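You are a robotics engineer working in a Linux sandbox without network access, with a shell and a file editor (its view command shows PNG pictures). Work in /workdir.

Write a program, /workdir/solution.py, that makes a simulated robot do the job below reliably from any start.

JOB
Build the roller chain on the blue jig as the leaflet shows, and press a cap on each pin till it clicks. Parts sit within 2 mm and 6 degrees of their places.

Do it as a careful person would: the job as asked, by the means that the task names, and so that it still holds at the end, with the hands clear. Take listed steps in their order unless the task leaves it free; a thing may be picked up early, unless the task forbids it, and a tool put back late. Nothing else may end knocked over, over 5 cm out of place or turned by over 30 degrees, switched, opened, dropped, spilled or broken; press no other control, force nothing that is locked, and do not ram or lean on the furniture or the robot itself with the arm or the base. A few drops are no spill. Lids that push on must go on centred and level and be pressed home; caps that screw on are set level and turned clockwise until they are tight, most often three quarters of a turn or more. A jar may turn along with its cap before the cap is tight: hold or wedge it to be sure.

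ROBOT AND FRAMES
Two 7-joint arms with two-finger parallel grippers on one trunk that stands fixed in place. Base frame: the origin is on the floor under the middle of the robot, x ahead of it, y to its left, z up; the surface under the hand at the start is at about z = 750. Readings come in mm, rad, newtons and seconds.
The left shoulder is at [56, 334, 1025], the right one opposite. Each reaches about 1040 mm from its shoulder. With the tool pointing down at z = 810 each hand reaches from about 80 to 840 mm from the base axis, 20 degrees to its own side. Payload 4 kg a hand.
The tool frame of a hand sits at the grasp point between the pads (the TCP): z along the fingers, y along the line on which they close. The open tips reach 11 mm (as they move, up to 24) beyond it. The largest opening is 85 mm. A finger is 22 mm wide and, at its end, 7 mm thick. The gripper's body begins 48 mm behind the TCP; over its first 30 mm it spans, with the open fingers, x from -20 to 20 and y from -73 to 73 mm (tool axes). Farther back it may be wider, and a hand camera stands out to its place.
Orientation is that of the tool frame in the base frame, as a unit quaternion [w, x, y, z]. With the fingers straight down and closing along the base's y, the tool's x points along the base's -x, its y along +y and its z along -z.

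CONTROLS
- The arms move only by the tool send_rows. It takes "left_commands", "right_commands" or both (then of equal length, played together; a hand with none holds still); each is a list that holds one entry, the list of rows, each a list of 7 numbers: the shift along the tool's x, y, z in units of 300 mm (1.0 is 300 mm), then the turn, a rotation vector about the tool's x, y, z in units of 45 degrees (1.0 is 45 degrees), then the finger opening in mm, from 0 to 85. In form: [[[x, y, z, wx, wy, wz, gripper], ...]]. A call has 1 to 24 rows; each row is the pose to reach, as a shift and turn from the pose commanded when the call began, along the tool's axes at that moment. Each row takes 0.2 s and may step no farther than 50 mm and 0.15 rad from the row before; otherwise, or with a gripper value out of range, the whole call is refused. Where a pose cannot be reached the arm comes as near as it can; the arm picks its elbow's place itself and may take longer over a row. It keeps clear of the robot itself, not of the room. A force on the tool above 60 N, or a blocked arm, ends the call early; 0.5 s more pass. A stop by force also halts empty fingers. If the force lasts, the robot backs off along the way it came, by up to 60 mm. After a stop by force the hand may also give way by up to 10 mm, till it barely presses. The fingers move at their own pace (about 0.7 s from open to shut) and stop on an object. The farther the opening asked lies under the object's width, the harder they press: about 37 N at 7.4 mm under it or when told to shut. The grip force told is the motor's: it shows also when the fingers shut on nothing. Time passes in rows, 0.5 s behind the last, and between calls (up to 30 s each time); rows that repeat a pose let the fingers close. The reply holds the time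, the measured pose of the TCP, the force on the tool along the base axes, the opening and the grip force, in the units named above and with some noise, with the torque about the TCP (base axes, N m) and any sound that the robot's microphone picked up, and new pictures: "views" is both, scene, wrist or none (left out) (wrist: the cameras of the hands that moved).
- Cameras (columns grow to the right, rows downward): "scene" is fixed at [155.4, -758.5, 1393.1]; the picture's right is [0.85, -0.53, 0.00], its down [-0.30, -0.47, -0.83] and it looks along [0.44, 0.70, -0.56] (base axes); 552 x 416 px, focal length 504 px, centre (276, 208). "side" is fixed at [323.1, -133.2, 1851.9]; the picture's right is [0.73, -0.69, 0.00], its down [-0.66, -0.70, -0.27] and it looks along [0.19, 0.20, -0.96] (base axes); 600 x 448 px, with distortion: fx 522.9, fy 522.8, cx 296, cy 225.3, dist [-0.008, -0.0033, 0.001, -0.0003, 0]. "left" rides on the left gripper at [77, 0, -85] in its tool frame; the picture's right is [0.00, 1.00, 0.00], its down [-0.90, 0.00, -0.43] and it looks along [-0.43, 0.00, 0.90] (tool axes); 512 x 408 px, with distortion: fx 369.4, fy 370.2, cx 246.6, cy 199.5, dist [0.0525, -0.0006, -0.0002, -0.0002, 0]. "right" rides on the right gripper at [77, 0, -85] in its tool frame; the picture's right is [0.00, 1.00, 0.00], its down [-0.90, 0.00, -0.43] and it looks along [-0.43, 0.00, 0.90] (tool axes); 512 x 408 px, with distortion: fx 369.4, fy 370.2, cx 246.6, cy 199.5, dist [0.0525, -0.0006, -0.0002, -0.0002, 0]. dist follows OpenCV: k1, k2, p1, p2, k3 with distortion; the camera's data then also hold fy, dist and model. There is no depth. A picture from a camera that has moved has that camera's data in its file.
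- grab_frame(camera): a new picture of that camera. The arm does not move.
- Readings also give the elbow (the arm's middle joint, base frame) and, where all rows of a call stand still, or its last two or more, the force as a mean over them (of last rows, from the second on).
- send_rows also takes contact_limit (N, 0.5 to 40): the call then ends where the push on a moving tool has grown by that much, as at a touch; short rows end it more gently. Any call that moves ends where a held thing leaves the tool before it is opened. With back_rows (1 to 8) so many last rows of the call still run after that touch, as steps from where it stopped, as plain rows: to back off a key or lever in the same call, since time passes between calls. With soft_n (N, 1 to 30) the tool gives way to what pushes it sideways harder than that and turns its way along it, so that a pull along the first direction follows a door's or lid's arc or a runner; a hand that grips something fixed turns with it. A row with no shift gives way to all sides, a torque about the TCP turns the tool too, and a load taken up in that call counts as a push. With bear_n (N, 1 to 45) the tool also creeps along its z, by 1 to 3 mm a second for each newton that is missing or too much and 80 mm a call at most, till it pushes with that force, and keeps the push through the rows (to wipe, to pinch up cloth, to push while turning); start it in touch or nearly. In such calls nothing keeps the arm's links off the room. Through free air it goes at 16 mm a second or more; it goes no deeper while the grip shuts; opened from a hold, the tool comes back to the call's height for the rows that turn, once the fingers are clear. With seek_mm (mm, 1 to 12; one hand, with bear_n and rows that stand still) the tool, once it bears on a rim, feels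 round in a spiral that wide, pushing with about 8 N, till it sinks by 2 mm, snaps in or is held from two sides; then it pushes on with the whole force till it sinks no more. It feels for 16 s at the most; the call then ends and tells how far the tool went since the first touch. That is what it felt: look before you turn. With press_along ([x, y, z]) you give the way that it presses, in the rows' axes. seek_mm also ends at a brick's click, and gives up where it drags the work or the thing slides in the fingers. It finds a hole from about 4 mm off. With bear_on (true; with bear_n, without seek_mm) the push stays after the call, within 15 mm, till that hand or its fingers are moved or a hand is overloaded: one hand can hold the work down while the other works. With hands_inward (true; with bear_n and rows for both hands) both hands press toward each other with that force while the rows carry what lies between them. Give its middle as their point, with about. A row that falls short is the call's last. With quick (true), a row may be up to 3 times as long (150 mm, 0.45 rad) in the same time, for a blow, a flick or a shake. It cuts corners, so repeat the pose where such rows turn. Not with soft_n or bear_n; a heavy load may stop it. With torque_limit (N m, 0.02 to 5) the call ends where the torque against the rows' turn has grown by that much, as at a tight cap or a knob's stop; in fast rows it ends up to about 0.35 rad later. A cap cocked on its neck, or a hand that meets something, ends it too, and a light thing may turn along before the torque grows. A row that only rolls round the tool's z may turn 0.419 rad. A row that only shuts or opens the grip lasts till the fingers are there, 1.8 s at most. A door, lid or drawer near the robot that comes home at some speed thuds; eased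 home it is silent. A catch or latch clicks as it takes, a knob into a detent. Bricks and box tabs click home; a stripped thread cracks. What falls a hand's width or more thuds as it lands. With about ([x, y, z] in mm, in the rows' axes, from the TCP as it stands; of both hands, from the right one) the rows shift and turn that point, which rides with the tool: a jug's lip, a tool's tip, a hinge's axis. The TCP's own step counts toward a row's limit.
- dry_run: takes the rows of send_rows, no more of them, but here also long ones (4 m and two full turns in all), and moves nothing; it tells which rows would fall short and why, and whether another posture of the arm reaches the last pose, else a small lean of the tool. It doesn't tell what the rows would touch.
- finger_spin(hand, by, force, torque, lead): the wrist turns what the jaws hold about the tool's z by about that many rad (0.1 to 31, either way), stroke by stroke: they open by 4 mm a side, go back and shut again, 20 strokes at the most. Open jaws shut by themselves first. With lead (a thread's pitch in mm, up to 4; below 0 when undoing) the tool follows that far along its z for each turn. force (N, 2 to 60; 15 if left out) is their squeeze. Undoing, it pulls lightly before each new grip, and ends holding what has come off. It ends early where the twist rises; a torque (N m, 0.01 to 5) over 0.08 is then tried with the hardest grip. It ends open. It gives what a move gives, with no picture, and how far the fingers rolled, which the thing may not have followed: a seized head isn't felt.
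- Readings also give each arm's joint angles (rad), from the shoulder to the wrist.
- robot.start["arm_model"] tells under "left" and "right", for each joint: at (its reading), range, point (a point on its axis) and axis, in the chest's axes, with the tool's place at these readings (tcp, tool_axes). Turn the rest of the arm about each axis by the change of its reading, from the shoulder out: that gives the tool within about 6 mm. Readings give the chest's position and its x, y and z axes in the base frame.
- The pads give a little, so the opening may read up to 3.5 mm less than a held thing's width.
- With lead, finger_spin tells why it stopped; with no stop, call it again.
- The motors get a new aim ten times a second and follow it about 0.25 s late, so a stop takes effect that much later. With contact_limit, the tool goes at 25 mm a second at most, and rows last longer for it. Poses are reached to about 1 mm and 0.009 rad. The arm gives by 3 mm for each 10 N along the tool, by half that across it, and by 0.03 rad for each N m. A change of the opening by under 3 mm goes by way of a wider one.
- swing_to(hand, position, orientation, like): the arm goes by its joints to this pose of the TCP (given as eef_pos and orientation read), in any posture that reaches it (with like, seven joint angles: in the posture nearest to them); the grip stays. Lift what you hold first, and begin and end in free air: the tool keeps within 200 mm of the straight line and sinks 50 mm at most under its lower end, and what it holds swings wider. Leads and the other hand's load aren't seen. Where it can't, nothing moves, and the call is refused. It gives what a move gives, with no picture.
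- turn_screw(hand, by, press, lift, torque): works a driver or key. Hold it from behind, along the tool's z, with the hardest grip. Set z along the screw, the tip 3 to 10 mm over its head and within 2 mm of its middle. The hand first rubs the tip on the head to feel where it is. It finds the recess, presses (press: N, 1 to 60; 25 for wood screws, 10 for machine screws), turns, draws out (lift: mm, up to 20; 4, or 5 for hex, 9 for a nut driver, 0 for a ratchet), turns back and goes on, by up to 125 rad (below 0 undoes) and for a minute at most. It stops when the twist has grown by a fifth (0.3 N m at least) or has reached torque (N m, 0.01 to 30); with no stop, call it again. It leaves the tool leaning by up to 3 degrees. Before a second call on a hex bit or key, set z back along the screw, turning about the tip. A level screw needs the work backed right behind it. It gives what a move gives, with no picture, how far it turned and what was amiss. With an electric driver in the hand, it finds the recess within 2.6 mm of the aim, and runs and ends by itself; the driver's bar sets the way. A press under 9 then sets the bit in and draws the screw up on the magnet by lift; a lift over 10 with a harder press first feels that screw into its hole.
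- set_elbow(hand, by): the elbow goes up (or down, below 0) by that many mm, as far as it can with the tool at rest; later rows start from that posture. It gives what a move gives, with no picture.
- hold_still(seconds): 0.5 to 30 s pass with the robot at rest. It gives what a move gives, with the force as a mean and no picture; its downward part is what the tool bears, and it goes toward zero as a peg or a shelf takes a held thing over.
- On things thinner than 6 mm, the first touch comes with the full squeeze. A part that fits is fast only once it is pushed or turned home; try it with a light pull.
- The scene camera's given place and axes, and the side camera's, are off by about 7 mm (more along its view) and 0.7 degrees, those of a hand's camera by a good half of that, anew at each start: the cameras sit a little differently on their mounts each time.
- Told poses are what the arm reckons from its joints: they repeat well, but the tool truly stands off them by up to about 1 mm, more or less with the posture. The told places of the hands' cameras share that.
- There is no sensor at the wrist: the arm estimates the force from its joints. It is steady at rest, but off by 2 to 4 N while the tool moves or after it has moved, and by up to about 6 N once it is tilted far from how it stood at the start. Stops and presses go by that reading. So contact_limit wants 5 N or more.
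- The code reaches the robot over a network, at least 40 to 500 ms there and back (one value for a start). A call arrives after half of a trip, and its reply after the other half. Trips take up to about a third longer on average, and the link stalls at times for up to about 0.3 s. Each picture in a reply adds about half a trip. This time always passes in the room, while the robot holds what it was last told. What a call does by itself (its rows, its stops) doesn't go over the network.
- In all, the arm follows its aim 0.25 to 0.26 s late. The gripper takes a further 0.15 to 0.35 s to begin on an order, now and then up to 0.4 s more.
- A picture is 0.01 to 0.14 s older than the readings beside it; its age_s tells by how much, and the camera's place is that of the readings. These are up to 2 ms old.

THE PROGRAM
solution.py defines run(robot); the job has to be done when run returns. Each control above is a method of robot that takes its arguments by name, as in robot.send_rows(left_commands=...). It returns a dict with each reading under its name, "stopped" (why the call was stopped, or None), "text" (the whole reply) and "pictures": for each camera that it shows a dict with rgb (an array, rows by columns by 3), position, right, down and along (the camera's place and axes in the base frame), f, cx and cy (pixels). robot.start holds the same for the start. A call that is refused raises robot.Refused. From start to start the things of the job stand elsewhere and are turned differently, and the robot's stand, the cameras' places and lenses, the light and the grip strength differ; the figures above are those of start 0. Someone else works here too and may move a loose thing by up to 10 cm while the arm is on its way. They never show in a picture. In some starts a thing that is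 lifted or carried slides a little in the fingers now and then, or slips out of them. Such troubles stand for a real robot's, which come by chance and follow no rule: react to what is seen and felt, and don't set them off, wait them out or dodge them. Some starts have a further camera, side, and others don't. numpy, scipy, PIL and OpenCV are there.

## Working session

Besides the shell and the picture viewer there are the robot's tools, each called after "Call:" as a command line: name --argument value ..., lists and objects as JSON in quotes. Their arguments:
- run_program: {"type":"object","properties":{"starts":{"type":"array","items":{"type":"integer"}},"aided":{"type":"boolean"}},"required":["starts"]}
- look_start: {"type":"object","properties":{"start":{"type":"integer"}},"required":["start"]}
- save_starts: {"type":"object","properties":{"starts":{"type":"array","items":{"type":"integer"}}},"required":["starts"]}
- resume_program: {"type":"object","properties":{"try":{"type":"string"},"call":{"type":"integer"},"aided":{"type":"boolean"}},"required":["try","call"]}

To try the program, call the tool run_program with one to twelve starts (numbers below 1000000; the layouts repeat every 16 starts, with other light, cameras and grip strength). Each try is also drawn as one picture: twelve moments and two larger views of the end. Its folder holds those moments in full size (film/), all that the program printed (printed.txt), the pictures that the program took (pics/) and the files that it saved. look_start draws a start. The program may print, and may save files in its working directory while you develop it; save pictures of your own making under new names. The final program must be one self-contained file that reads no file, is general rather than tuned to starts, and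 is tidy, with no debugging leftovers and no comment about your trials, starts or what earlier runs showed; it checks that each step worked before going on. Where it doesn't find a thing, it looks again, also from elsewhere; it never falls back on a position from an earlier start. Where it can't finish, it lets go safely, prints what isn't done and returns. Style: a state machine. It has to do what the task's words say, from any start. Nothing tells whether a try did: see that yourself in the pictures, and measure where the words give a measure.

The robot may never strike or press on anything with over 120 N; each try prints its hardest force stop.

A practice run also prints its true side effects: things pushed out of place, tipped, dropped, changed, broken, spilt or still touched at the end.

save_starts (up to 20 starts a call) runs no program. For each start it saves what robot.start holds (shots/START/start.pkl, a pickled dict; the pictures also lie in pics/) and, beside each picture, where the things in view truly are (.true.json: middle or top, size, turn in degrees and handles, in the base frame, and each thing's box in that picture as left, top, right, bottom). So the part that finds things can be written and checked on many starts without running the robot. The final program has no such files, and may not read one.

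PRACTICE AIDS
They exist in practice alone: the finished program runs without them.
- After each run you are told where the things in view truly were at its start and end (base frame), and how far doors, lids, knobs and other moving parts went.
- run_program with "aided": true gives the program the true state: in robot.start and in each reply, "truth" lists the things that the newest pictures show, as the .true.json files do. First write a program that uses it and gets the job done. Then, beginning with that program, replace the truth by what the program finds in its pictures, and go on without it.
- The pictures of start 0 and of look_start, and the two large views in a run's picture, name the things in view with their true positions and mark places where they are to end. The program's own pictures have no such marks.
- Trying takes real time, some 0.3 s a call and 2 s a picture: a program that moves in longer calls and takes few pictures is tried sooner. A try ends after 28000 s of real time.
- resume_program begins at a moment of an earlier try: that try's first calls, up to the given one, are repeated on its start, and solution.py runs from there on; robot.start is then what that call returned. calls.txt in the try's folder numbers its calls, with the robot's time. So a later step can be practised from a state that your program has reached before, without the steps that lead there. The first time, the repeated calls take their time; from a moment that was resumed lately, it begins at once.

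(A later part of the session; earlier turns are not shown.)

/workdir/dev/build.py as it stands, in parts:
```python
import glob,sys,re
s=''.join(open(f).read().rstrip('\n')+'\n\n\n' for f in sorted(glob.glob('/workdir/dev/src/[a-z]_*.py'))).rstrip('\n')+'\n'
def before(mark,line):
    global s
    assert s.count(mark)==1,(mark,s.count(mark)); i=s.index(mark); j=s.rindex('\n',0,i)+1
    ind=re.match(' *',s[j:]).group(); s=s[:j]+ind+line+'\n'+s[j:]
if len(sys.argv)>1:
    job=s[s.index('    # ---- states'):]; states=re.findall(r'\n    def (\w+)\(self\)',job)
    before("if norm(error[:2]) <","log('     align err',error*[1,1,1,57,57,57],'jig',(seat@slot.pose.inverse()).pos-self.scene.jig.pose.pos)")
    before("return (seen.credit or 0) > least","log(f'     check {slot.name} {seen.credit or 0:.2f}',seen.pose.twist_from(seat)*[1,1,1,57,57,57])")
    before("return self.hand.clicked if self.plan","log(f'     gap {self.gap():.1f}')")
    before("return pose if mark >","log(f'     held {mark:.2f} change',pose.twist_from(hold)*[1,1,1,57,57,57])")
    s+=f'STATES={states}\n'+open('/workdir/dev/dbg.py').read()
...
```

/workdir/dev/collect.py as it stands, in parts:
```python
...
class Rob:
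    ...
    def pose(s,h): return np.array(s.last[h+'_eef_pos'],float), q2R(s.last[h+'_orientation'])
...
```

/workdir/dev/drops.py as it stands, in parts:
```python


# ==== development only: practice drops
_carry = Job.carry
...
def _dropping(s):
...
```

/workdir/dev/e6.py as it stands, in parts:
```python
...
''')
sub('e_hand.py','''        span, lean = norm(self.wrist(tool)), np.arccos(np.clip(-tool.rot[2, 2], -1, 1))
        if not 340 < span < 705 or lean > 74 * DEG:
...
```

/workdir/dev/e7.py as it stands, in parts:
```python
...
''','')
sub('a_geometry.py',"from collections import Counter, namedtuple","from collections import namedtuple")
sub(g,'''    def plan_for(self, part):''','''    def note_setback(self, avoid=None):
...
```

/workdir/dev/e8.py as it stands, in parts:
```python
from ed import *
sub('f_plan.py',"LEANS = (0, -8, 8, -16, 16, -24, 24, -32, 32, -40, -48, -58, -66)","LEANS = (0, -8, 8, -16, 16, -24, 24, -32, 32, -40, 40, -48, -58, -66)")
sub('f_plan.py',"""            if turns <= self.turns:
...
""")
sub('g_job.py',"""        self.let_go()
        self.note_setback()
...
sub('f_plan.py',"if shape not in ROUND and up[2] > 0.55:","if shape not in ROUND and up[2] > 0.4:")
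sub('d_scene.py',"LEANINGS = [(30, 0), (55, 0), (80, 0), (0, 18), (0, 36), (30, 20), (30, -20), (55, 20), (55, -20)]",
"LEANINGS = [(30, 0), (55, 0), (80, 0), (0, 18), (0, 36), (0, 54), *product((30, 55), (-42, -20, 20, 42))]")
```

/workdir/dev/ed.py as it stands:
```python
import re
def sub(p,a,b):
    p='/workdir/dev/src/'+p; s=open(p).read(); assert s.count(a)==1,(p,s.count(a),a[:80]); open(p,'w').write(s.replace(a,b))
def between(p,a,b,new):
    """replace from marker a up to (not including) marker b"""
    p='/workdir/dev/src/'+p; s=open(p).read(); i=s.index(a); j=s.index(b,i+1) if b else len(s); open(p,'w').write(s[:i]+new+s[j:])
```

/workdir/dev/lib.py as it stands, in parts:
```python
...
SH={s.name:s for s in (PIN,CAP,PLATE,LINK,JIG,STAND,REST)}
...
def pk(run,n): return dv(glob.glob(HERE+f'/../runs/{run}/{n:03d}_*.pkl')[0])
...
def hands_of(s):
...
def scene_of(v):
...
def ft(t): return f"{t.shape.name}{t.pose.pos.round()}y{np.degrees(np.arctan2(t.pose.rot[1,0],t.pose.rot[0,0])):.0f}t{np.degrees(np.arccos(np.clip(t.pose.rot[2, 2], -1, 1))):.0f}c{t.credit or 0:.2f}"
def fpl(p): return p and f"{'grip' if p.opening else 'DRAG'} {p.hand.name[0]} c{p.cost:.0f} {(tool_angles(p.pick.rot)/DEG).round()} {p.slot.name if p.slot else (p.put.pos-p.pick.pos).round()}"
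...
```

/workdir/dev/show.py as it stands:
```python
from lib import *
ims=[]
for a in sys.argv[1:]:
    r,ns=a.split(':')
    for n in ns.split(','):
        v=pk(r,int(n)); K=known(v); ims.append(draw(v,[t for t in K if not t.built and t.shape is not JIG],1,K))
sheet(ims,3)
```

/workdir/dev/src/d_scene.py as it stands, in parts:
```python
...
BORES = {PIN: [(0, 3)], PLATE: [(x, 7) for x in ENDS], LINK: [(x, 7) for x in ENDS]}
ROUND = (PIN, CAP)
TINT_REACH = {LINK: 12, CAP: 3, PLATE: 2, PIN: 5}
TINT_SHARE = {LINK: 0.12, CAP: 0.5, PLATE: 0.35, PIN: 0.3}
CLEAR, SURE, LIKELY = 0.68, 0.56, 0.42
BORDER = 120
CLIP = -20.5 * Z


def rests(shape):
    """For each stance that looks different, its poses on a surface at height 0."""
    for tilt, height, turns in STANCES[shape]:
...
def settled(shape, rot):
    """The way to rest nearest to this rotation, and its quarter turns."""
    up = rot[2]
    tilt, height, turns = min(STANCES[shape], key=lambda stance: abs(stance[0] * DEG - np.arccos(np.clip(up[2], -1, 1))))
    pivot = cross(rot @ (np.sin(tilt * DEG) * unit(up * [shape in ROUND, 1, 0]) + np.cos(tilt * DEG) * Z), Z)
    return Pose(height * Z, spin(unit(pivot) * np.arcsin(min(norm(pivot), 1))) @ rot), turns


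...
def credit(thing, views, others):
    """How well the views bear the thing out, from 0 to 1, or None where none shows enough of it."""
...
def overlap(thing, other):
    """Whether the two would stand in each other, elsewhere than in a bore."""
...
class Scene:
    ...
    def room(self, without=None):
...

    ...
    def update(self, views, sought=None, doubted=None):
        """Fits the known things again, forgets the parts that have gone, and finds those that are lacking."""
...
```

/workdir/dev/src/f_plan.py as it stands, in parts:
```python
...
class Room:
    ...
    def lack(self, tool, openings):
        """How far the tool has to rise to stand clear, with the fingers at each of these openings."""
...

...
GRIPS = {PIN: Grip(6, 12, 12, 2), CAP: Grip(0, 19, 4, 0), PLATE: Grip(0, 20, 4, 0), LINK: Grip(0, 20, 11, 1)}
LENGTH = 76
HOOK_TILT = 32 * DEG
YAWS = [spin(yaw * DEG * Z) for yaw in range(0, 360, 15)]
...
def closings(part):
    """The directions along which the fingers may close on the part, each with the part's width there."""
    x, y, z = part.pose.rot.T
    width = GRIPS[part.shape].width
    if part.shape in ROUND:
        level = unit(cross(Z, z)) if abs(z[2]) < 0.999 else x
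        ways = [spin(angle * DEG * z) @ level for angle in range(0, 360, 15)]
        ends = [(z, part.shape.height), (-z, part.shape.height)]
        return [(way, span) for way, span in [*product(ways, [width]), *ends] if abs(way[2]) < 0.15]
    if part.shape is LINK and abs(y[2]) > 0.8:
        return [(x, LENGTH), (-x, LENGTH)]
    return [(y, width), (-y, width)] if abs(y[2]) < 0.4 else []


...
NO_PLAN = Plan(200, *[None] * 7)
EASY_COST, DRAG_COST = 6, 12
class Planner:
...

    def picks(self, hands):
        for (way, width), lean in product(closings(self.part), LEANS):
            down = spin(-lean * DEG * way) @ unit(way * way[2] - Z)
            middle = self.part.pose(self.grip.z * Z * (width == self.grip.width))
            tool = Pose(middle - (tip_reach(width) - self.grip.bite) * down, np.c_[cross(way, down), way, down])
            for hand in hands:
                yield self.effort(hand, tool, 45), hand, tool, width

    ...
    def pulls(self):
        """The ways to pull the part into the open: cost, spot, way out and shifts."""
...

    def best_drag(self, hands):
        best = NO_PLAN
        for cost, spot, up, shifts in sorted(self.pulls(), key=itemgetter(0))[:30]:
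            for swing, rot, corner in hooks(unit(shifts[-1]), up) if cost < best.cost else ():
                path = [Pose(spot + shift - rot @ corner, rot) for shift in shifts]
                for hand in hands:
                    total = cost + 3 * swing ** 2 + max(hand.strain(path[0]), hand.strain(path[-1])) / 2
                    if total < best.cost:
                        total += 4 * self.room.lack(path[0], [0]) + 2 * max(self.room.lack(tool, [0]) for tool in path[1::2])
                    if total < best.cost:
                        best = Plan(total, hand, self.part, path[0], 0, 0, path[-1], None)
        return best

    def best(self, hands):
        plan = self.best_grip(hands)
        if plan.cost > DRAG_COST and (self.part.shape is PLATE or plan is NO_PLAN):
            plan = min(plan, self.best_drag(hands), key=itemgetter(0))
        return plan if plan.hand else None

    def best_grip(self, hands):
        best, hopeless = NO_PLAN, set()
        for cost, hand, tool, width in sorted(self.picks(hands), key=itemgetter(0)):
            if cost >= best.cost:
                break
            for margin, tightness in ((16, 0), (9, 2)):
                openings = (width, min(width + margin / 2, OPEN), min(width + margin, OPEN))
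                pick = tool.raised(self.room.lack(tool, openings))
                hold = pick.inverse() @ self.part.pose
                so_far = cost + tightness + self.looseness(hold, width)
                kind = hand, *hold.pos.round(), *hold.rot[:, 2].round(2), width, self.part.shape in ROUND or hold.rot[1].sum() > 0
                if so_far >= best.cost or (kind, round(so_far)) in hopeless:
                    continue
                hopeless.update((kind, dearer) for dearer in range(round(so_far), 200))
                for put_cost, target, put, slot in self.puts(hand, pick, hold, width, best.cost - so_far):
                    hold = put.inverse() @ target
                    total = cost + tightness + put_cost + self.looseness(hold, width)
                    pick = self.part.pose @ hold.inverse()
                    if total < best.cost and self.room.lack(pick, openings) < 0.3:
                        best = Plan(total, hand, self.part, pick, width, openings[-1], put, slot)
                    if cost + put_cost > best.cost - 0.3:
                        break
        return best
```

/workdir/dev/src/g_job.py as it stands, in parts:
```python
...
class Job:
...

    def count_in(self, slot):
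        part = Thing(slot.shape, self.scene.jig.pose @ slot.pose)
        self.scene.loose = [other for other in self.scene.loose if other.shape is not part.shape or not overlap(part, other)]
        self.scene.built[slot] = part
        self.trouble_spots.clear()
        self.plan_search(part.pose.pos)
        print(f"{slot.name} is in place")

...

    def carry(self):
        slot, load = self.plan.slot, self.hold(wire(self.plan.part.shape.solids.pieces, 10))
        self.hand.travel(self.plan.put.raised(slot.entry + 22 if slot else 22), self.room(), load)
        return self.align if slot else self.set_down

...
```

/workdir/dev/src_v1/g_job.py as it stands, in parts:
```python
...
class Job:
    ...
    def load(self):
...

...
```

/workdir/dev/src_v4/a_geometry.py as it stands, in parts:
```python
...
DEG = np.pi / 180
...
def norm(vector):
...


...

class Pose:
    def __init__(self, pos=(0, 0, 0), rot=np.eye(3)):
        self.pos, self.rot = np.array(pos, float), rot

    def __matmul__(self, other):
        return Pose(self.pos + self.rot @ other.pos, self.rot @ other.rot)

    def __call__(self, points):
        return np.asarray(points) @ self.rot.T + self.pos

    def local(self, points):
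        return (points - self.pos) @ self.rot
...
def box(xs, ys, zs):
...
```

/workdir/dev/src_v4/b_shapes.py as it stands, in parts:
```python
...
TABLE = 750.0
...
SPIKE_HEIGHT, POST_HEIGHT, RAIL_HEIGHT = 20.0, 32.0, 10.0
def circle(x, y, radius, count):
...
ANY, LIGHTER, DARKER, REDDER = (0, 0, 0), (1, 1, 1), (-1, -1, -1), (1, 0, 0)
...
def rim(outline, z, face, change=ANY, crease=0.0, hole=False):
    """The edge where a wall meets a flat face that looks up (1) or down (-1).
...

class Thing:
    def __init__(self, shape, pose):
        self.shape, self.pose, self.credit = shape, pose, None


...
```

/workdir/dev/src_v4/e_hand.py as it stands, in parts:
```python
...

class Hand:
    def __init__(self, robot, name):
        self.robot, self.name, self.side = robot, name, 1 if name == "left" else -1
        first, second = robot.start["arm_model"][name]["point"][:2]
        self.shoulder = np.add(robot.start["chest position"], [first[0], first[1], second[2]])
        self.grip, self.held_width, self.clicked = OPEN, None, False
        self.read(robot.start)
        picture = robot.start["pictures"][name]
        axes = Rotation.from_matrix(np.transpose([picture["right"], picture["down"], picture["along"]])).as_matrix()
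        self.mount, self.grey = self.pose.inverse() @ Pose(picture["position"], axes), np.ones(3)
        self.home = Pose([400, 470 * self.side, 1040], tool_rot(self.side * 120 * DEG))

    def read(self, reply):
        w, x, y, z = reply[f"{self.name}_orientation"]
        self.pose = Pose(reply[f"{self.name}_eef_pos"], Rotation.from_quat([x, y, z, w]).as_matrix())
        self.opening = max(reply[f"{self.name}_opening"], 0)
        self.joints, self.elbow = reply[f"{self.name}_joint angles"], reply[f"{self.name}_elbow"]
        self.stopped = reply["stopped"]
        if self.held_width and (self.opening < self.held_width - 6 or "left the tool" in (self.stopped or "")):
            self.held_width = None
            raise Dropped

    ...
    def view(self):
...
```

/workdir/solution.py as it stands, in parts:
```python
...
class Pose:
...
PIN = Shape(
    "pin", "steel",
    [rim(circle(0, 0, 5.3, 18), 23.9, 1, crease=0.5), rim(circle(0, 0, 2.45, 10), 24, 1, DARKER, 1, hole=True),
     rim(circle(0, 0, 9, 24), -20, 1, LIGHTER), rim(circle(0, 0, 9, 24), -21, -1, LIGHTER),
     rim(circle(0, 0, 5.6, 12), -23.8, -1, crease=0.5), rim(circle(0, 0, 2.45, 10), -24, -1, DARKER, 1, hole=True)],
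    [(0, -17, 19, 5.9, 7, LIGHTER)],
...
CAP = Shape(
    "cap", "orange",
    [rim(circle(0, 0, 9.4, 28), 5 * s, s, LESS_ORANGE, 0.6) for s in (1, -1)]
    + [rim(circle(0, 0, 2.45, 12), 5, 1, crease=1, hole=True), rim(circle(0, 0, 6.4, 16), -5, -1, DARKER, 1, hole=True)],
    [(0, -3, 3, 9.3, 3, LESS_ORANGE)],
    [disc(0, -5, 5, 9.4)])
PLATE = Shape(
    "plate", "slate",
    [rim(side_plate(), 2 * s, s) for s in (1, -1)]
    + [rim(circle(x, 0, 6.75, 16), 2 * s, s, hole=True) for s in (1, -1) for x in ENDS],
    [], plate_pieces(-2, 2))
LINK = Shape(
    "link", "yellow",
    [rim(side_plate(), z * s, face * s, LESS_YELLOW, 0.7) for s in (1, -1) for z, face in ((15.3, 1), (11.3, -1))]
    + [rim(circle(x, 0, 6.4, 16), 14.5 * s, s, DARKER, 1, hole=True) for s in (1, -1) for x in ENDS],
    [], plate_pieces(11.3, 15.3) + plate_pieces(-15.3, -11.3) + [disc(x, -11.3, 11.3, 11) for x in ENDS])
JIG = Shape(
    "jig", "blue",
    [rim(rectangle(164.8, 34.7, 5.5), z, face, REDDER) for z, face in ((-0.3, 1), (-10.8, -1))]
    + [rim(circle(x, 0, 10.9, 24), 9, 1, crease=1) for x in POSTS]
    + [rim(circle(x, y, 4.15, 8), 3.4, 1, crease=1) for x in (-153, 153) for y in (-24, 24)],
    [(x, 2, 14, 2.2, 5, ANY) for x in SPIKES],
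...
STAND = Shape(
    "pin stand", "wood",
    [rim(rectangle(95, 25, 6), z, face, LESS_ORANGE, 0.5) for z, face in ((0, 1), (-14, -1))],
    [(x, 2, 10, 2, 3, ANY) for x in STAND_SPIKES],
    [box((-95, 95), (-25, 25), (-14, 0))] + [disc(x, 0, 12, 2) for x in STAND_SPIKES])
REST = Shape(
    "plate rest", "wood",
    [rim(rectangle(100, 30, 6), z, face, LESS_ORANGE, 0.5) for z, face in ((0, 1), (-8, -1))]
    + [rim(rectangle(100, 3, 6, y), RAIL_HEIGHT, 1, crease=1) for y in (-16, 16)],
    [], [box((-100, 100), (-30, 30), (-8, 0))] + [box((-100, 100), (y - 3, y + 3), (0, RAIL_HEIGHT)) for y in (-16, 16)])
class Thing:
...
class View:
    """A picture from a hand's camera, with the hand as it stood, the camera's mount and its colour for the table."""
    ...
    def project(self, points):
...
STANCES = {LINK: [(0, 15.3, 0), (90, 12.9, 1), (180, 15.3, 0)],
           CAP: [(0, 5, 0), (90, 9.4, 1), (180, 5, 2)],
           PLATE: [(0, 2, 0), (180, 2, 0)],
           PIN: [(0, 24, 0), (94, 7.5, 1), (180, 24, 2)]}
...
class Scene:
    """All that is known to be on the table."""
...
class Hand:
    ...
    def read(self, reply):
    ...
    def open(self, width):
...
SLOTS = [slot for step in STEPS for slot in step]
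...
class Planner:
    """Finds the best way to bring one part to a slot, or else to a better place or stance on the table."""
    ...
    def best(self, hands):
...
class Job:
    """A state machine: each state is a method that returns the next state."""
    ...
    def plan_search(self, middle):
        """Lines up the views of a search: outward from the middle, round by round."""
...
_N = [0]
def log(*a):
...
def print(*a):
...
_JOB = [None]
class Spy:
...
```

```bash
cd /workdir/dev; export OMP_NUM_THREADS=1 OPENBLAS_NUM_THREADS=1; cat > resume.py <<'EOF'


# ==== development only: go on from a logged picture
import glob
def run(robot):
    def raw(f): return pickle.load(open(f, 'rb'))
    D = f'/workdir/runs/{RUN}'; spy = Spy(robot); _N[0] = AT
    spy.start = {**raw(f"/workdir/shots/{int(RUN.split('start')[1]) % 16}/start.pkl"), **{k: v for k, v in robot.start.items() if k != 'pictures'}}
    J = _JOB[0] = Job(spy); J.statename = 'init'
    for f in sorted(glob.glob(D + '/*_look.pkl'))[:40]:
        d = raw(f); H = J.hands[d['cam'] == 'right']; H.mount, H.grey = Pose(*d['mount']), d['grey']
    for H in J.hands: H.grip = round(H.opening)
    V = [View(d, Pose(*d[d['cam'] + '_pose']), 85, H.mount, H.grey) for d in map(raw, sorted(glob.glob(D + '/*_survey.pkl'))) for H in [J.hands[d['cam'] == 'right']]]
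    d = raw(glob.glob(D + f'/{KNOWN:03d}_*.pkl')[0]); SH = {s.name: s for s in (PIN, CAP, PLATE, LINK, JIG, STAND, REST)}
    J.hand = J.hands[d['cam'] == 'right']; J.scene = Scene(Thing(JIG, Pose(*d['things'][0][1:3])), V)
    for n, p, r, c, b in d['things']:
        t = Thing(SH[n], Pose(p, r)); t.credit = c
        if b: J.scene.built[next(x for x in SLOTS if x.name == b)] = t
        elif t.shape in STANCES: J.scene.loose.append(t)
    J.plan_search(J.scene.jig.pose.pos); J.survey = J.choose
    try: J.run()
    except Exception: log(traceback.format_exc()); builtins.print(traceback.format_exc()[-600:])
EOF
cat > mkresume.sh <<'EOF'
#!/bin/bash
# mkresume.sh RUN AT KNOWN
cd /workdir/dev; python3 build.py dev; echo "RUN, AT, KNOWN = '$1', $2, $3" >> ../solution.py; cat resume.py >> ../solution.py
EOF
chmod +x mkresume.sh; ./mkresume.sh 021_start11 434 437; sed -n '430,438p' ../runs/021_start11/calls.txt | cut -c1-150; python3 - <<'EOF'
from lib import *
v=pk('021_start11',437); sc=scene_of(v); t=[t for t in sc.loose if t.shape is PLATE][0]
print(fpl(Planner(sc,t,[SLOTS[10]],[]).best(hands_of(11))))
EOF
```

```text
1818 lines
430 777.9 s grab_frame
431 790.6 s send_rows
432 790.8 s grab_frame
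433 806.8 s send_rows
434 806.9 s grab_frame
435 825.8 s send_rows
436 827.9 s send_rows
437 828.0 s grab_frame
438 834.9 s send_rows
DRAG r c20 [-171.   -4.   -1.] [16. 58.  0.]
```

Call:
resume_program --try "021_start11" --call 434 --aided true

```text
start 11: the program ran to its end; ended at 1658 s after 302 calls; force stops 0; side effects: none; picture: runs/022_start11/film.png
truly, at the start (base frame, mm): chain pin middle [685.0, 348.0, 774.0], turned -108.0 degrees; outer plate middle [650.0, -316.0, 770.0], turned 15.0 degrees; chain pin middle [631.0, -22.0, 786.0], turned 87.0 degrees; outer plate middle [664.0, -369.0, 770.0], turned 15.0 degrees; chain pin middle [542.0, 163.0, 774.0], turned 99.0 degrees; outer plate middle [678.0, -421.0, 770.0], turned 15.0 degrees; chain pin middle [801.0, -50.0, 774.0], turned 6.0 degrees; outer plate middle [692.0, -473.0, 770.0], turned 15.0 degrees; roller link middle [761.0, 159.0, 765.0], turned -45.0 degrees; roller link middle [537.0, -23.0, 765.0], turned -69.0 degrees; roller link middle [687.0, 157.0, 765.0], turned 94.0 degrees; retaining cap middle [755.0, -76.0, 755.0], turned -39.0 degrees; retaining cap middle [584.0, -297.0, 755.0], turned -82.0 degrees; retaining cap middle [720.0, -258.0, 755.0], turned -51.0 degrees; retaining cap middle [486.0, -347.0, 755.0], turned -129.0 degrees; pin stand middle [600.0, 210.0, 763.0], turned -90.0 degrees
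truly, at the end (base frame, mm): chain pin middle [640.0, -65.0, 786.0], turned -138.0 degrees; outer plate middle [640.0, -139.0, 768.0], turned 90.0 degrees; chain pin middle [640.0, -115.0, 786.0], turned 90.0 degrees; outer plate middle [640.0, -40.0, 803.0], turned -90.0 degrees; chain pin middle [640.0, -15.0, 786.0], turned 100.0 degrees; outer plate middle [640.0, -40.0, 768.0], turned 90.0 degrees; chain pin middle [640.0, -165.0, 786.0], turned 5.0 degrees; outer plate middle [640.0, -139.0, 803.0], turned 90.0 degrees; roller link middle [640.0, 10.0, 786.0], turned -90.0 degrees; roller link middle [640.0, -89.0, 786.0], turned -90.0 degrees; roller link middle [640.0, -190.0, 786.0], turned 90.0 degrees; retaining cap middle [640.0, -165.0, 811.0], turned -39.0 degrees; retaining cap middle [640.0, -65.0, 811.0], turned -82.0 degrees; retaining cap middle [640.0, -115.0, 811.0], turned -48.0 degrees; retaining cap middle [640.0, -15.0, 811.0], turned -129.0 degrees; vee block middle [400.0, -750.0, 771.0], turned 0.0 degrees
The chain is built and all four caps have clicked.
```

```bash
cd /workdir/dev; export OMP_NUM_THREADS=1 OPENBLAS_NUM_THREADS=1; python3 ev.py 022_start11 0 9999 300 | tail -24
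```

```text
0 LOOK plate[678,-122,774]t54c0.71 r c19.6 DRAG 438u DRAG[16,58] 447u +plate[679,-101,776]t47c0.48 T[677,-100,778]y162t134 449u(22s) 451u 453u(21s)
453 LOOK plate[677,-101,777]t47c0.65 r c20.9 DRAG 457u DRAG[23,-87] 467u 469u(19s) +plate[675,-116,782]t53c0.57 T[675,-116,780]y-171t126 SEARCH 471u -plate[675,-116,780]t55c0.20 473u 475u 477u 481u 483u 485u 487u 491u 493u 496u 499u 501u 505u 508u 512u 514u 516u 519u 521u 524u 526u 528u 530u 532u 53
603 LOOK plate[666,-115,764]t0c0.50 r c18.9 DRAG 607u(20s) -plate[666,-114,768]t17c0.35 609u 611u(18s) 613u +plate[675,-116,781]t53c0.62
613 LOOK plate[675,-116,781]t53c0.62 r c29.4 DRAG 617u DRAG[30,-52] 626u +plate[679,-129,762]t17c0.79 T[679,-128,763]y-146t161
626 LOOK plate[679,-129,762]t17c0.79 l c21.5 DRAG 631u DRAG[23,87] 641u +plate[691,-69,766]t25c0.51 T[693,-72,760]y-146t167 643u -plate[691,-71,764]t0c0.33 +plate[694,-72,762]t15c0.71
716 LOOK cap[486,-347,755]t0c0.83 r c0.6 720u G18.7 ok FINISH
```

```bash
cd /workdir/dev; export OMP_NUM_THREADS=1 OPENBLAS_NUM_THREADS=1; python3 - <<'EOF'
from lib import *
for n in (438,457,471,617):
    v=pk('022_start11',n); sc=scene_of(v); t=[t for t in sc.loose if t.shape is PLATE][0]; H=hands_of(11)
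    P=Planner(sc,t,[SLOTS[10]],[]); print(ft(t),(t.pose.rot[:,2]*np.sign(t.pose.rot[2,2])).round(2),fpl(P.best(H)))
    print([(round(c),round(s[2]),round(np.degrees(np.arctan2(sh[-1][1],sh[-1][0]))),round(norm(sh[-1]))) for c,s,u,sh in sorted(P.pulls(),key=itemgetter(0))[:30:3]])
EOF
python3 show.py 022_start11:438,447,457,467,617,626
```

```text
plate[ 678. -122.  774.]y10t54c0.71 [ 0.6  -0.54  0.58] DRAG r c20 [-171.   -4.   -1.] [16. 58.  0.]
[(13, 791, 0, 30), (13, 758, 15, 30), (14, 791, 0, 60), (14, 758, 15, 60), (14, 758, 60, 60), (14, 758, -45, 60), (14, 791, -15, 60), (15, 791, -15, 30), (15, 758, 75, 90), (15, 791, -45, 90)]
plate[ 677. -101.  777.]y162t47c0.65 [0.72 0.09 0.69] DRAG r c21 [167.   6. -13.] [ 23. -87.   0.]
[(13, 760, 0, 30), (13, 760, -15, 30), (14, 795, 15, 60), (14, 760, -60, 60), (14, 760, -30, 60), (14, 795, -15, 60), (15, 795, 45, 90), (15, 760, -75, 90), (15, 795, -45, 90), (15, 760, -15, 90)]
plate[ 675. -116.  782.]y9t53c0.57 [ 0.76 -0.26  0.6 ] DRAG r c21 [165.   7. -26.] [ 23. -87.   0.]
[(13, 801, 0, 30), (13, 763, 15, 30), (14, 801, 0, 60), (14, 801, 30, 60), (14, 763, -60, 60), (14, 763, -30, 60), (15, 763, 0, 90), (15, 763, 75, 90), (15, 801, -45, 90), (15, 763, -30, 90)]
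plate[ 675. -116.  781.]y10t53c0.62 [ 0.76 -0.26  0.6 ] DRAG r c21 [165.   7. -26.] [ 23. -87.   0.]
[(13, 800, 0, 30), (13, 762, 15, 30), (14, 762, 0, 60), (14, 762, 60, 60), (14, 800, -30, 60), (14, 762, -15, 60), (15, 800, 45, 90), (15, 762, -75, 90), (15, 762, -45, 90), (15, 800, -15, 90)]
```

View /workdir/pics/a.png

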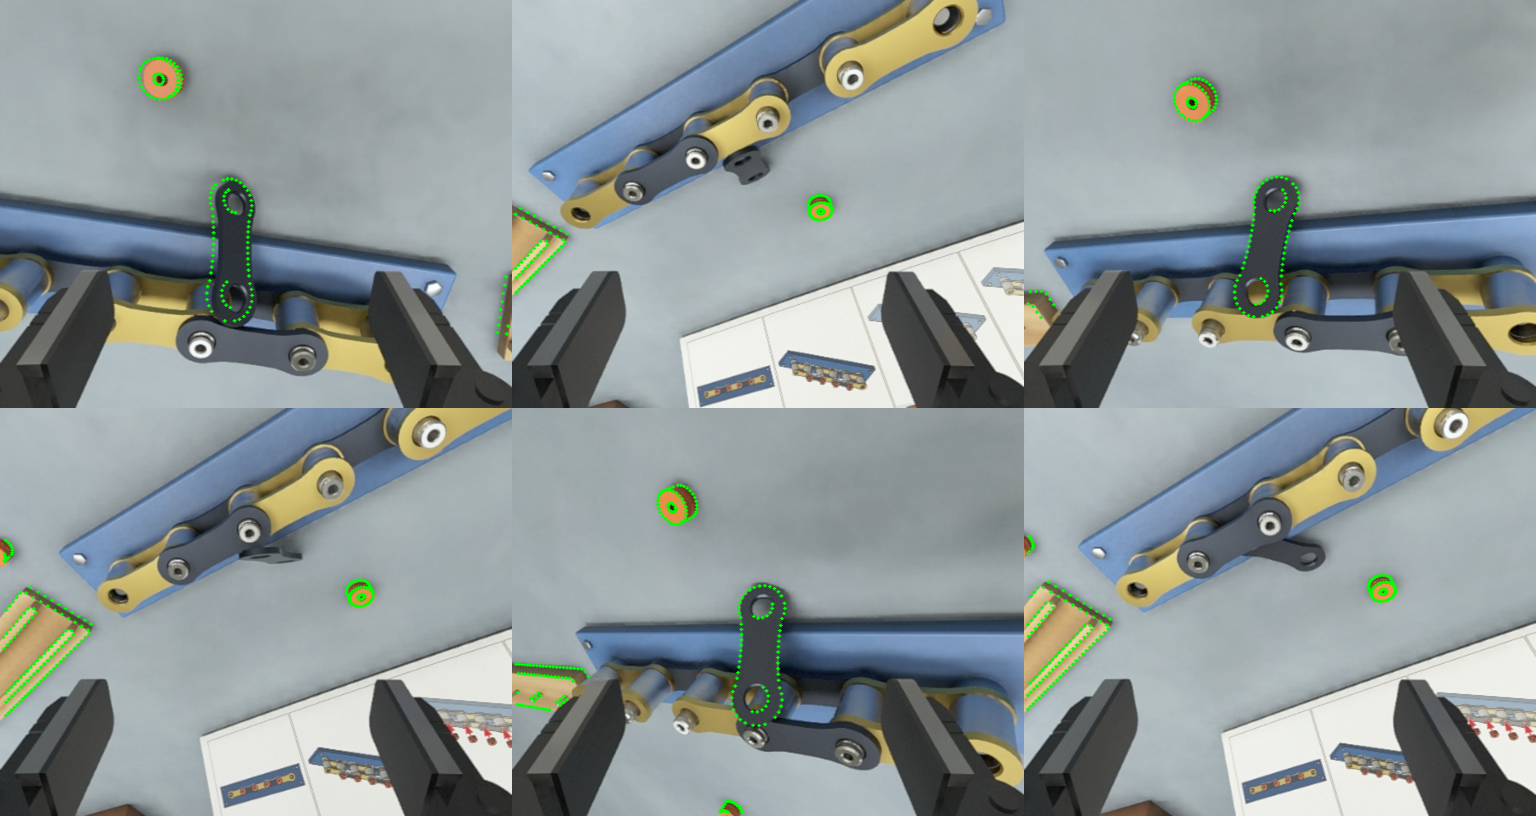

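```bash
cd /workdir/dev; export OMP_NUM_THREADS=1 OPENBLAS_NUM_THREADS=1; python3 - <<'EOF'
from ed import *
sub('f_plan.py',"sorted(self.pulls(), key=itemgetter(0))[:30]:","sorted(self.pulls(), key=itemgetter(0)):")
EOF
python3 build.py; cat > lint.py <<'EOF'
import ast,re,collections
s=open('/workdir/solution.py').read(); T=ast.parse(s)
for i,l in enumerate(s.split('\n'),1):
    if len(l)>120 or l!=l.rstrip(): print(i,len(l),l.strip()[:130])
loads=collections.Counter(n.id for n in ast.walk(T) if isinstance(n,ast.Name) and isinstance(n.ctx,ast.Load))
attrs=collections.Counter(n.attr for n in ast.walk(T) if isinstance(n,ast.Attribute) and isinstance(n.ctx,ast.Load))
for n in T.body:
    names=[a.asname or a.name for a in n.names] if isinstance(n,(ast.Import,ast.ImportFrom)) else [n.name] if isinstance(n,(ast.FunctionDef,ast.ClassDef)) else [x.id for x in ast.walk(n) if isinstance(x,ast.Name) and isinstance(x.ctx,ast.Store)]
    for k in names:
        if not loads[k]: print('unused global',k)
    if isinstance(n,ast.ClassDef):
        for m in n.body:
            if isinstance(m,ast.FunctionDef) and not m.name.startswith('__') and not attrs[m.name]: print('unused method',n.name,m.name)
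for n in ast.walk(T):
    if isinstance(n,ast.Attribute) and isinstance(n.ctx,ast.Store) and not attrs[n.attr]: print('unused attr',n.attr,n.lineno)
    if isinstance(n,ast.FunctionDef):
        L={x.id for x in ast.walk(n) if isinstance(x,ast.Name) and isinstance(x.ctx,ast.Load)}
        for k in {x.id for x in ast.walk(n) if isinstance(x,ast.Name) and isinstance(x.ctx,ast.Store)}|{a.arg for a in n.args.args}:
            if k not in L and k not in('_','self'): print('unused local',n.name,k)
EOF
python3 lint.py
```

```text
1762 lines
232 121 + [rim(circle(0, 0, 2.45, 12), 5, 1, crease=1, hole=True), rim(circle(0, 0, 6.4, 16), -5, -1, DARKER, 1, hole=True)],
262 121 [], [box((-100, 100), (-30, 30), (-8, 0))] + [box((-100, 100), (y - 3, y + 3), (0, RAIL_HEIGHT)) for y in (-16, 16)])
590 121 tilt, height, turns = min(STANCES[shape], key=lambda stance: abs(stance[0] * DEG - np.arccos(np.clip(up[2], -1, 1))))
631 126 pixels = view.project(pose.pos + np.arange(-12, 19, 2.0)[:, None, None] * axis + np.arange(-7, 7.1, 0.5)[:, None] * aside)
815 125 guesses = [Thing(shape, Pose([*pose.pos[:2], TABLE + top], pose.rot)) for shape, top in ((STAND, 14), (REST, 8))]
1181 121 # Where a part is gripped (along its z), how wide it is there, and how far the tips go past that point at best and least.
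1313 125 total += 4 * self.room.lack(path[0], [0]) + 2 * max(self.room.lack(tool, [0]) for tool in path[1::2])
1334 130 kind = hand, *hold.pos.round(), *hold.rot[:, 2].round(2), width, self.part.shape in ROUND or hold.rot[1].sum() > 0
1496 125 self.scene.loose = [other for other in self.scene.loose if other.shape is not part.shape or not overlap(part, other)]
unused global run
```

```bash
cd /workdir/dev; export OMP_NUM_THREADS=1 OPENBLAS_NUM_THREADS=1; cat > e9.py <<'EOF'
from ed import *
sub('b_shapes.py',"""    + [rim(circle(0, 0, 2.45, 12), 5, 1, crease=1, hole=True), rim(circle(0, 0, 6.4, 16), -5, -1, DARKER, 1, hole=True)],
""","""    + [rim(circle(0, 0, 2.45, 12), 5, 1, crease=1, hole=True),
       rim(circle(0, 0, 6.4, 16), -5, -1, DARKER, 1, hole=True)],
""")
sub('b_shapes.py',"""    [], [box((-100, 100), (-30, 30), (-8, 0))] + [box((-100, 100), (y - 3, y + 3), (0, RAIL_HEIGHT)) for y in (-16, 16)])
""","""    [],
    [box((-100, 100), (-30, 30), (-8, 0))] + [box((-100, 100), (y - 3, y + 3), (0, RAIL_HEIGHT)) for y in (-16, 16)])
""")
sub('b_shapes.py',"""class Thing:
""",'''class Thing:
    """A shape in a pose. Its credit, from 0 to 1, tells how well the pictures bear it out."""

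''')
sub('d_scene.py',"""    up = rot[2]
    tilt, height, turns = min(STANCES[shape], key=lambda stance: abs(stance[0] * DEG - np.arccos(np.clip(up[2], -1, 1))))
""","""    up = rot[2]
    slant = np.arccos(np.clip(up[2], -1, 1))
    tilt, height, turns = min(STANCES[shape], key=lambda stance: abs(stance[0] * DEG - slant))
""")
sub('d_scene.py',"""    pixels = view.project(pose.pos + np.arange(-12, 19, 2.0)[:, None, None] * axis + np.arange(-7, 7.1, 0.5)[:, None] * aside)
""","""    along, across = np.arange(-12, 19, 2.0), np.arange(-7, 7.1, 0.5)
    pixels = view.project(pose.pos + along[:, None, None] * axis + across[:, None] * aside)
""")
sub('d_scene.py',"""            guesses = [Thing(shape, Pose([*pose.pos[:2], TABLE + top], pose.rot)) for shape, top in ((STAND, 14), (REST, 8))]
""","""            guesses = [Thing(shape, Pose([*pose.pos[:2], TABLE + top], pose.rot))
                       for shape, top in ((STAND, 14), (REST, 8))]
""")
sub('d_scene.py',"""ROUND = (PIN, CAP)
TINT_REACH = {LINK: 12, CAP: 3, PLATE: 2, PIN: 5}
TINT_SHARE = {LINK: 0.12, CAP: 0.5, PLATE: 0.35, PIN: 0.3}
CLEAR, SURE, LIKELY = 0.68, 0.56, 0.42
BORDER = 120
CLIP = -20.5 * Z
""","""ROUND = (PIN, CAP)
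CLIP = -20.5 * Z
# How far a part's middle may lie from its colour, and what share of its picture has that colour.
TINT_REACH = {LINK: 12, CAP: 3, PLATE: 2, PIN: 5}
TINT_SHARE = {LINK: 0.12, CAP: 0.5, PLATE: 0.35, PIN: 0.3}
# Grades of credit.
CLEAR, SURE, LIKELY = 0.68, 0.56, 0.42
# How many pixels an outline may stand out of the picture.
BORDER = 120
""")
sub('f_plan.py',"# Where a part is gripped (along its z), how wide it is there, and how far the tips go past that point at best and least.",
"# Where along its z a part is gripped, its width there, and how far the tips go past that point, at best and at least.")
sub('f_plan.py',"""LENGTH = 76
""","""LINK_LENGTH = 76
""")
sub('f_plan.py',"[(x, LENGTH), (-x, LENGTH)]","[(x, LINK_LENGTH), (-x, LINK_LENGTH)]")
sub('f_plan.py',"""                        total += 4 * self.room.lack(path[0], [0]) + 2 * max(self.room.lack(tool, [0]) for tool in path[1::2])
""","""                        total += 4 * self.room.lack(path[0], [0])
                        total += 2 * max(self.room.lack(tool, [0]) for tool in path[1::2])
""")
sub('f_plan.py',"""        best, hopeless = NO_PLAN, set()
""",'''        """The cheapest pair of a pick and a put. Of the picks that hold the part alike, only the cheapest is tried."""
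        best, cheapest = NO_PLAN, {}
''')
sub('f_plan.py',"""                kind = hand, *hold.pos.round(), *hold.rot[:, 2].round(2), width, self.part.shape in ROUND or hold.rot[1].sum() > 0
                if so_far >= best.cost or (kind, round(so_far)) in hopeless:
                    continue
                hopeless.update((kind, dearer) for dearer in range(round(so_far), 200))
""","""                facing = self.part.shape in ROUND or hold.rot[1].sum() > 0
                kind = hand, width, facing, *hold.pos.round(), *hold.rot[:, 2].round(2)
                if so_far >= best.cost or round(so_far) >= cheapest.get(kind, np.inf):
                    continue
                cheapest[kind] = round(so_far)
""")
sub('f_plan.py',"""    def picks(self, hands):
""",'''    def picks(self, hands):
        """The tool's poses for gripping the part: cost, hand, pose and the part's width."""
''')
sub('f_plan.py',"""    def best_drag(self, hands):
""",'''    def best_drag(self, hands):
        """The cheapest pull that a hand can make without touching anything else."""
''')
sub('f_plan.py',"""    def best(self, hands):
        plan = self.best_grip(hands)
        if plan.cost > DRAG_COST and (self.part.shape is PLATE or plan is NO_PLAN):
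            plan = min(plan, self.best_drag(hands), key=itemgetter(0))
        return plan if plan.hand else None

""","")
open('src/f_plan.py','a').write('') 
s=open('src/f_plan.py').read().rstrip('\n')+'''

    def best(self, hands):
        """The plan to follow, or None."""
        plan = self.best_grip(hands)
        if plan.cost > DRAG_COST and (self.part.shape is PLATE or plan is NO_PLAN):
            plan = min(plan, self.best_drag(hands), key=itemgetter(0))
        return plan if plan.hand else None
'''
open('src/f_plan.py','w').write(s)
sub('g_job.py',"""        self.scene.loose = [other for other in self.scene.loose if other.shape is not part.shape or not overlap(part, other)]
""","""        self.scene.loose = [other for other in self.scene.loose
                            if other.shape is not part.shape or not overlap(part, other)]
""")
sub('g_job.py',"""    def carry(self):
""",'''    def carry(self):
        """Takes the part to above its slot, or above its spot on the table."""
''')
sub('g_job.py',"""    def count_in(self, slot):
""",'''    def count_in(self, slot):
        """Notes that the slot is filled."""
''')
sub('e_hand.py',"""class Hand:
""",'''class Hand:
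    """One arm with its gripper and its camera."""

''')
sub('e_hand.py',"""    def read(self, reply):
""",'''    def read(self, reply):
        """Takes in the readings, and raises Dropped where they show that the held part is gone."""
''')
sub('a_geometry.py',"""class Pose:
""",'''class Pose:
    """A place and a rotation. Poses chain with @, and a call takes points out of the pose's own frame."""

''')
EOF
python3 e9.py && python3 build.py && python3 lint.py; python3 t33.py 021_start15:640,777,831,846,876 021_start11:286,334,348; grep -n -i -E 'start [0-9]|trial|earlier run|debug|todo|pickle|open\(' ../solution.py | grep -v 'hand.open\|def open'
```

```text
1786 lines
unused global run
021_start15 640 cap[ 469. -161.  755.]y-0t180c0.71 grip l c31 [ 60. -48.   0.] [-22. 130.   3.] 0.9s
021_start15 777 cap[ 459. -159.  755.]y-1t180c0.66 grip l c31 [ 59. -48.   0.] [-12. 129.   3.] 0.9s
021_start15 831 cap[420. -80. 755.]y-1t180c0.69 grip r c45 [-121.   40.   -0.] [ 46. 175.  -2.] 0.8s
021_start15 846 cap[460.  -0. 755.]y-1t180c0.72 grip r c45 [-76.  40.  -0.] [17. 93. -2.] 1.3s
021_start15 876 cap[461.  -1. 756.]y-0t180c0.66 grip r c44 [-75.  40.   0.] [16. 96. -2.] 0.9s
021_start11 286 plate[ 664. -369.  770.]y15t0c0.58 grip r c0 [-165.   -0.   -0.] upper plate 1 0.1s
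021_start11 334 plate[ 681. -279.  752.]y1t0c0.58 DRAG r c18 [165. -22.  24.] [16. 58.  0.] 0.7s
021_start11 348 plate[ 704. -243.  752.]y48t0c0.84 grip r c4 [-132.    0.   -0.] upper plate 2 0.1s
919:    def in_the_open(self, spots):
935:                seeds[seeds] = self.in_the_open(view.locate(np.argwhere(seeds)[:, ::-1], TABLE + 30))
945:        return [thing for thing in found if thing.credit and self.in_the_open(thing.pose.pos + ring).all()]
1314:                    if self.scene.in_the_open(bodies[last]).all():
```

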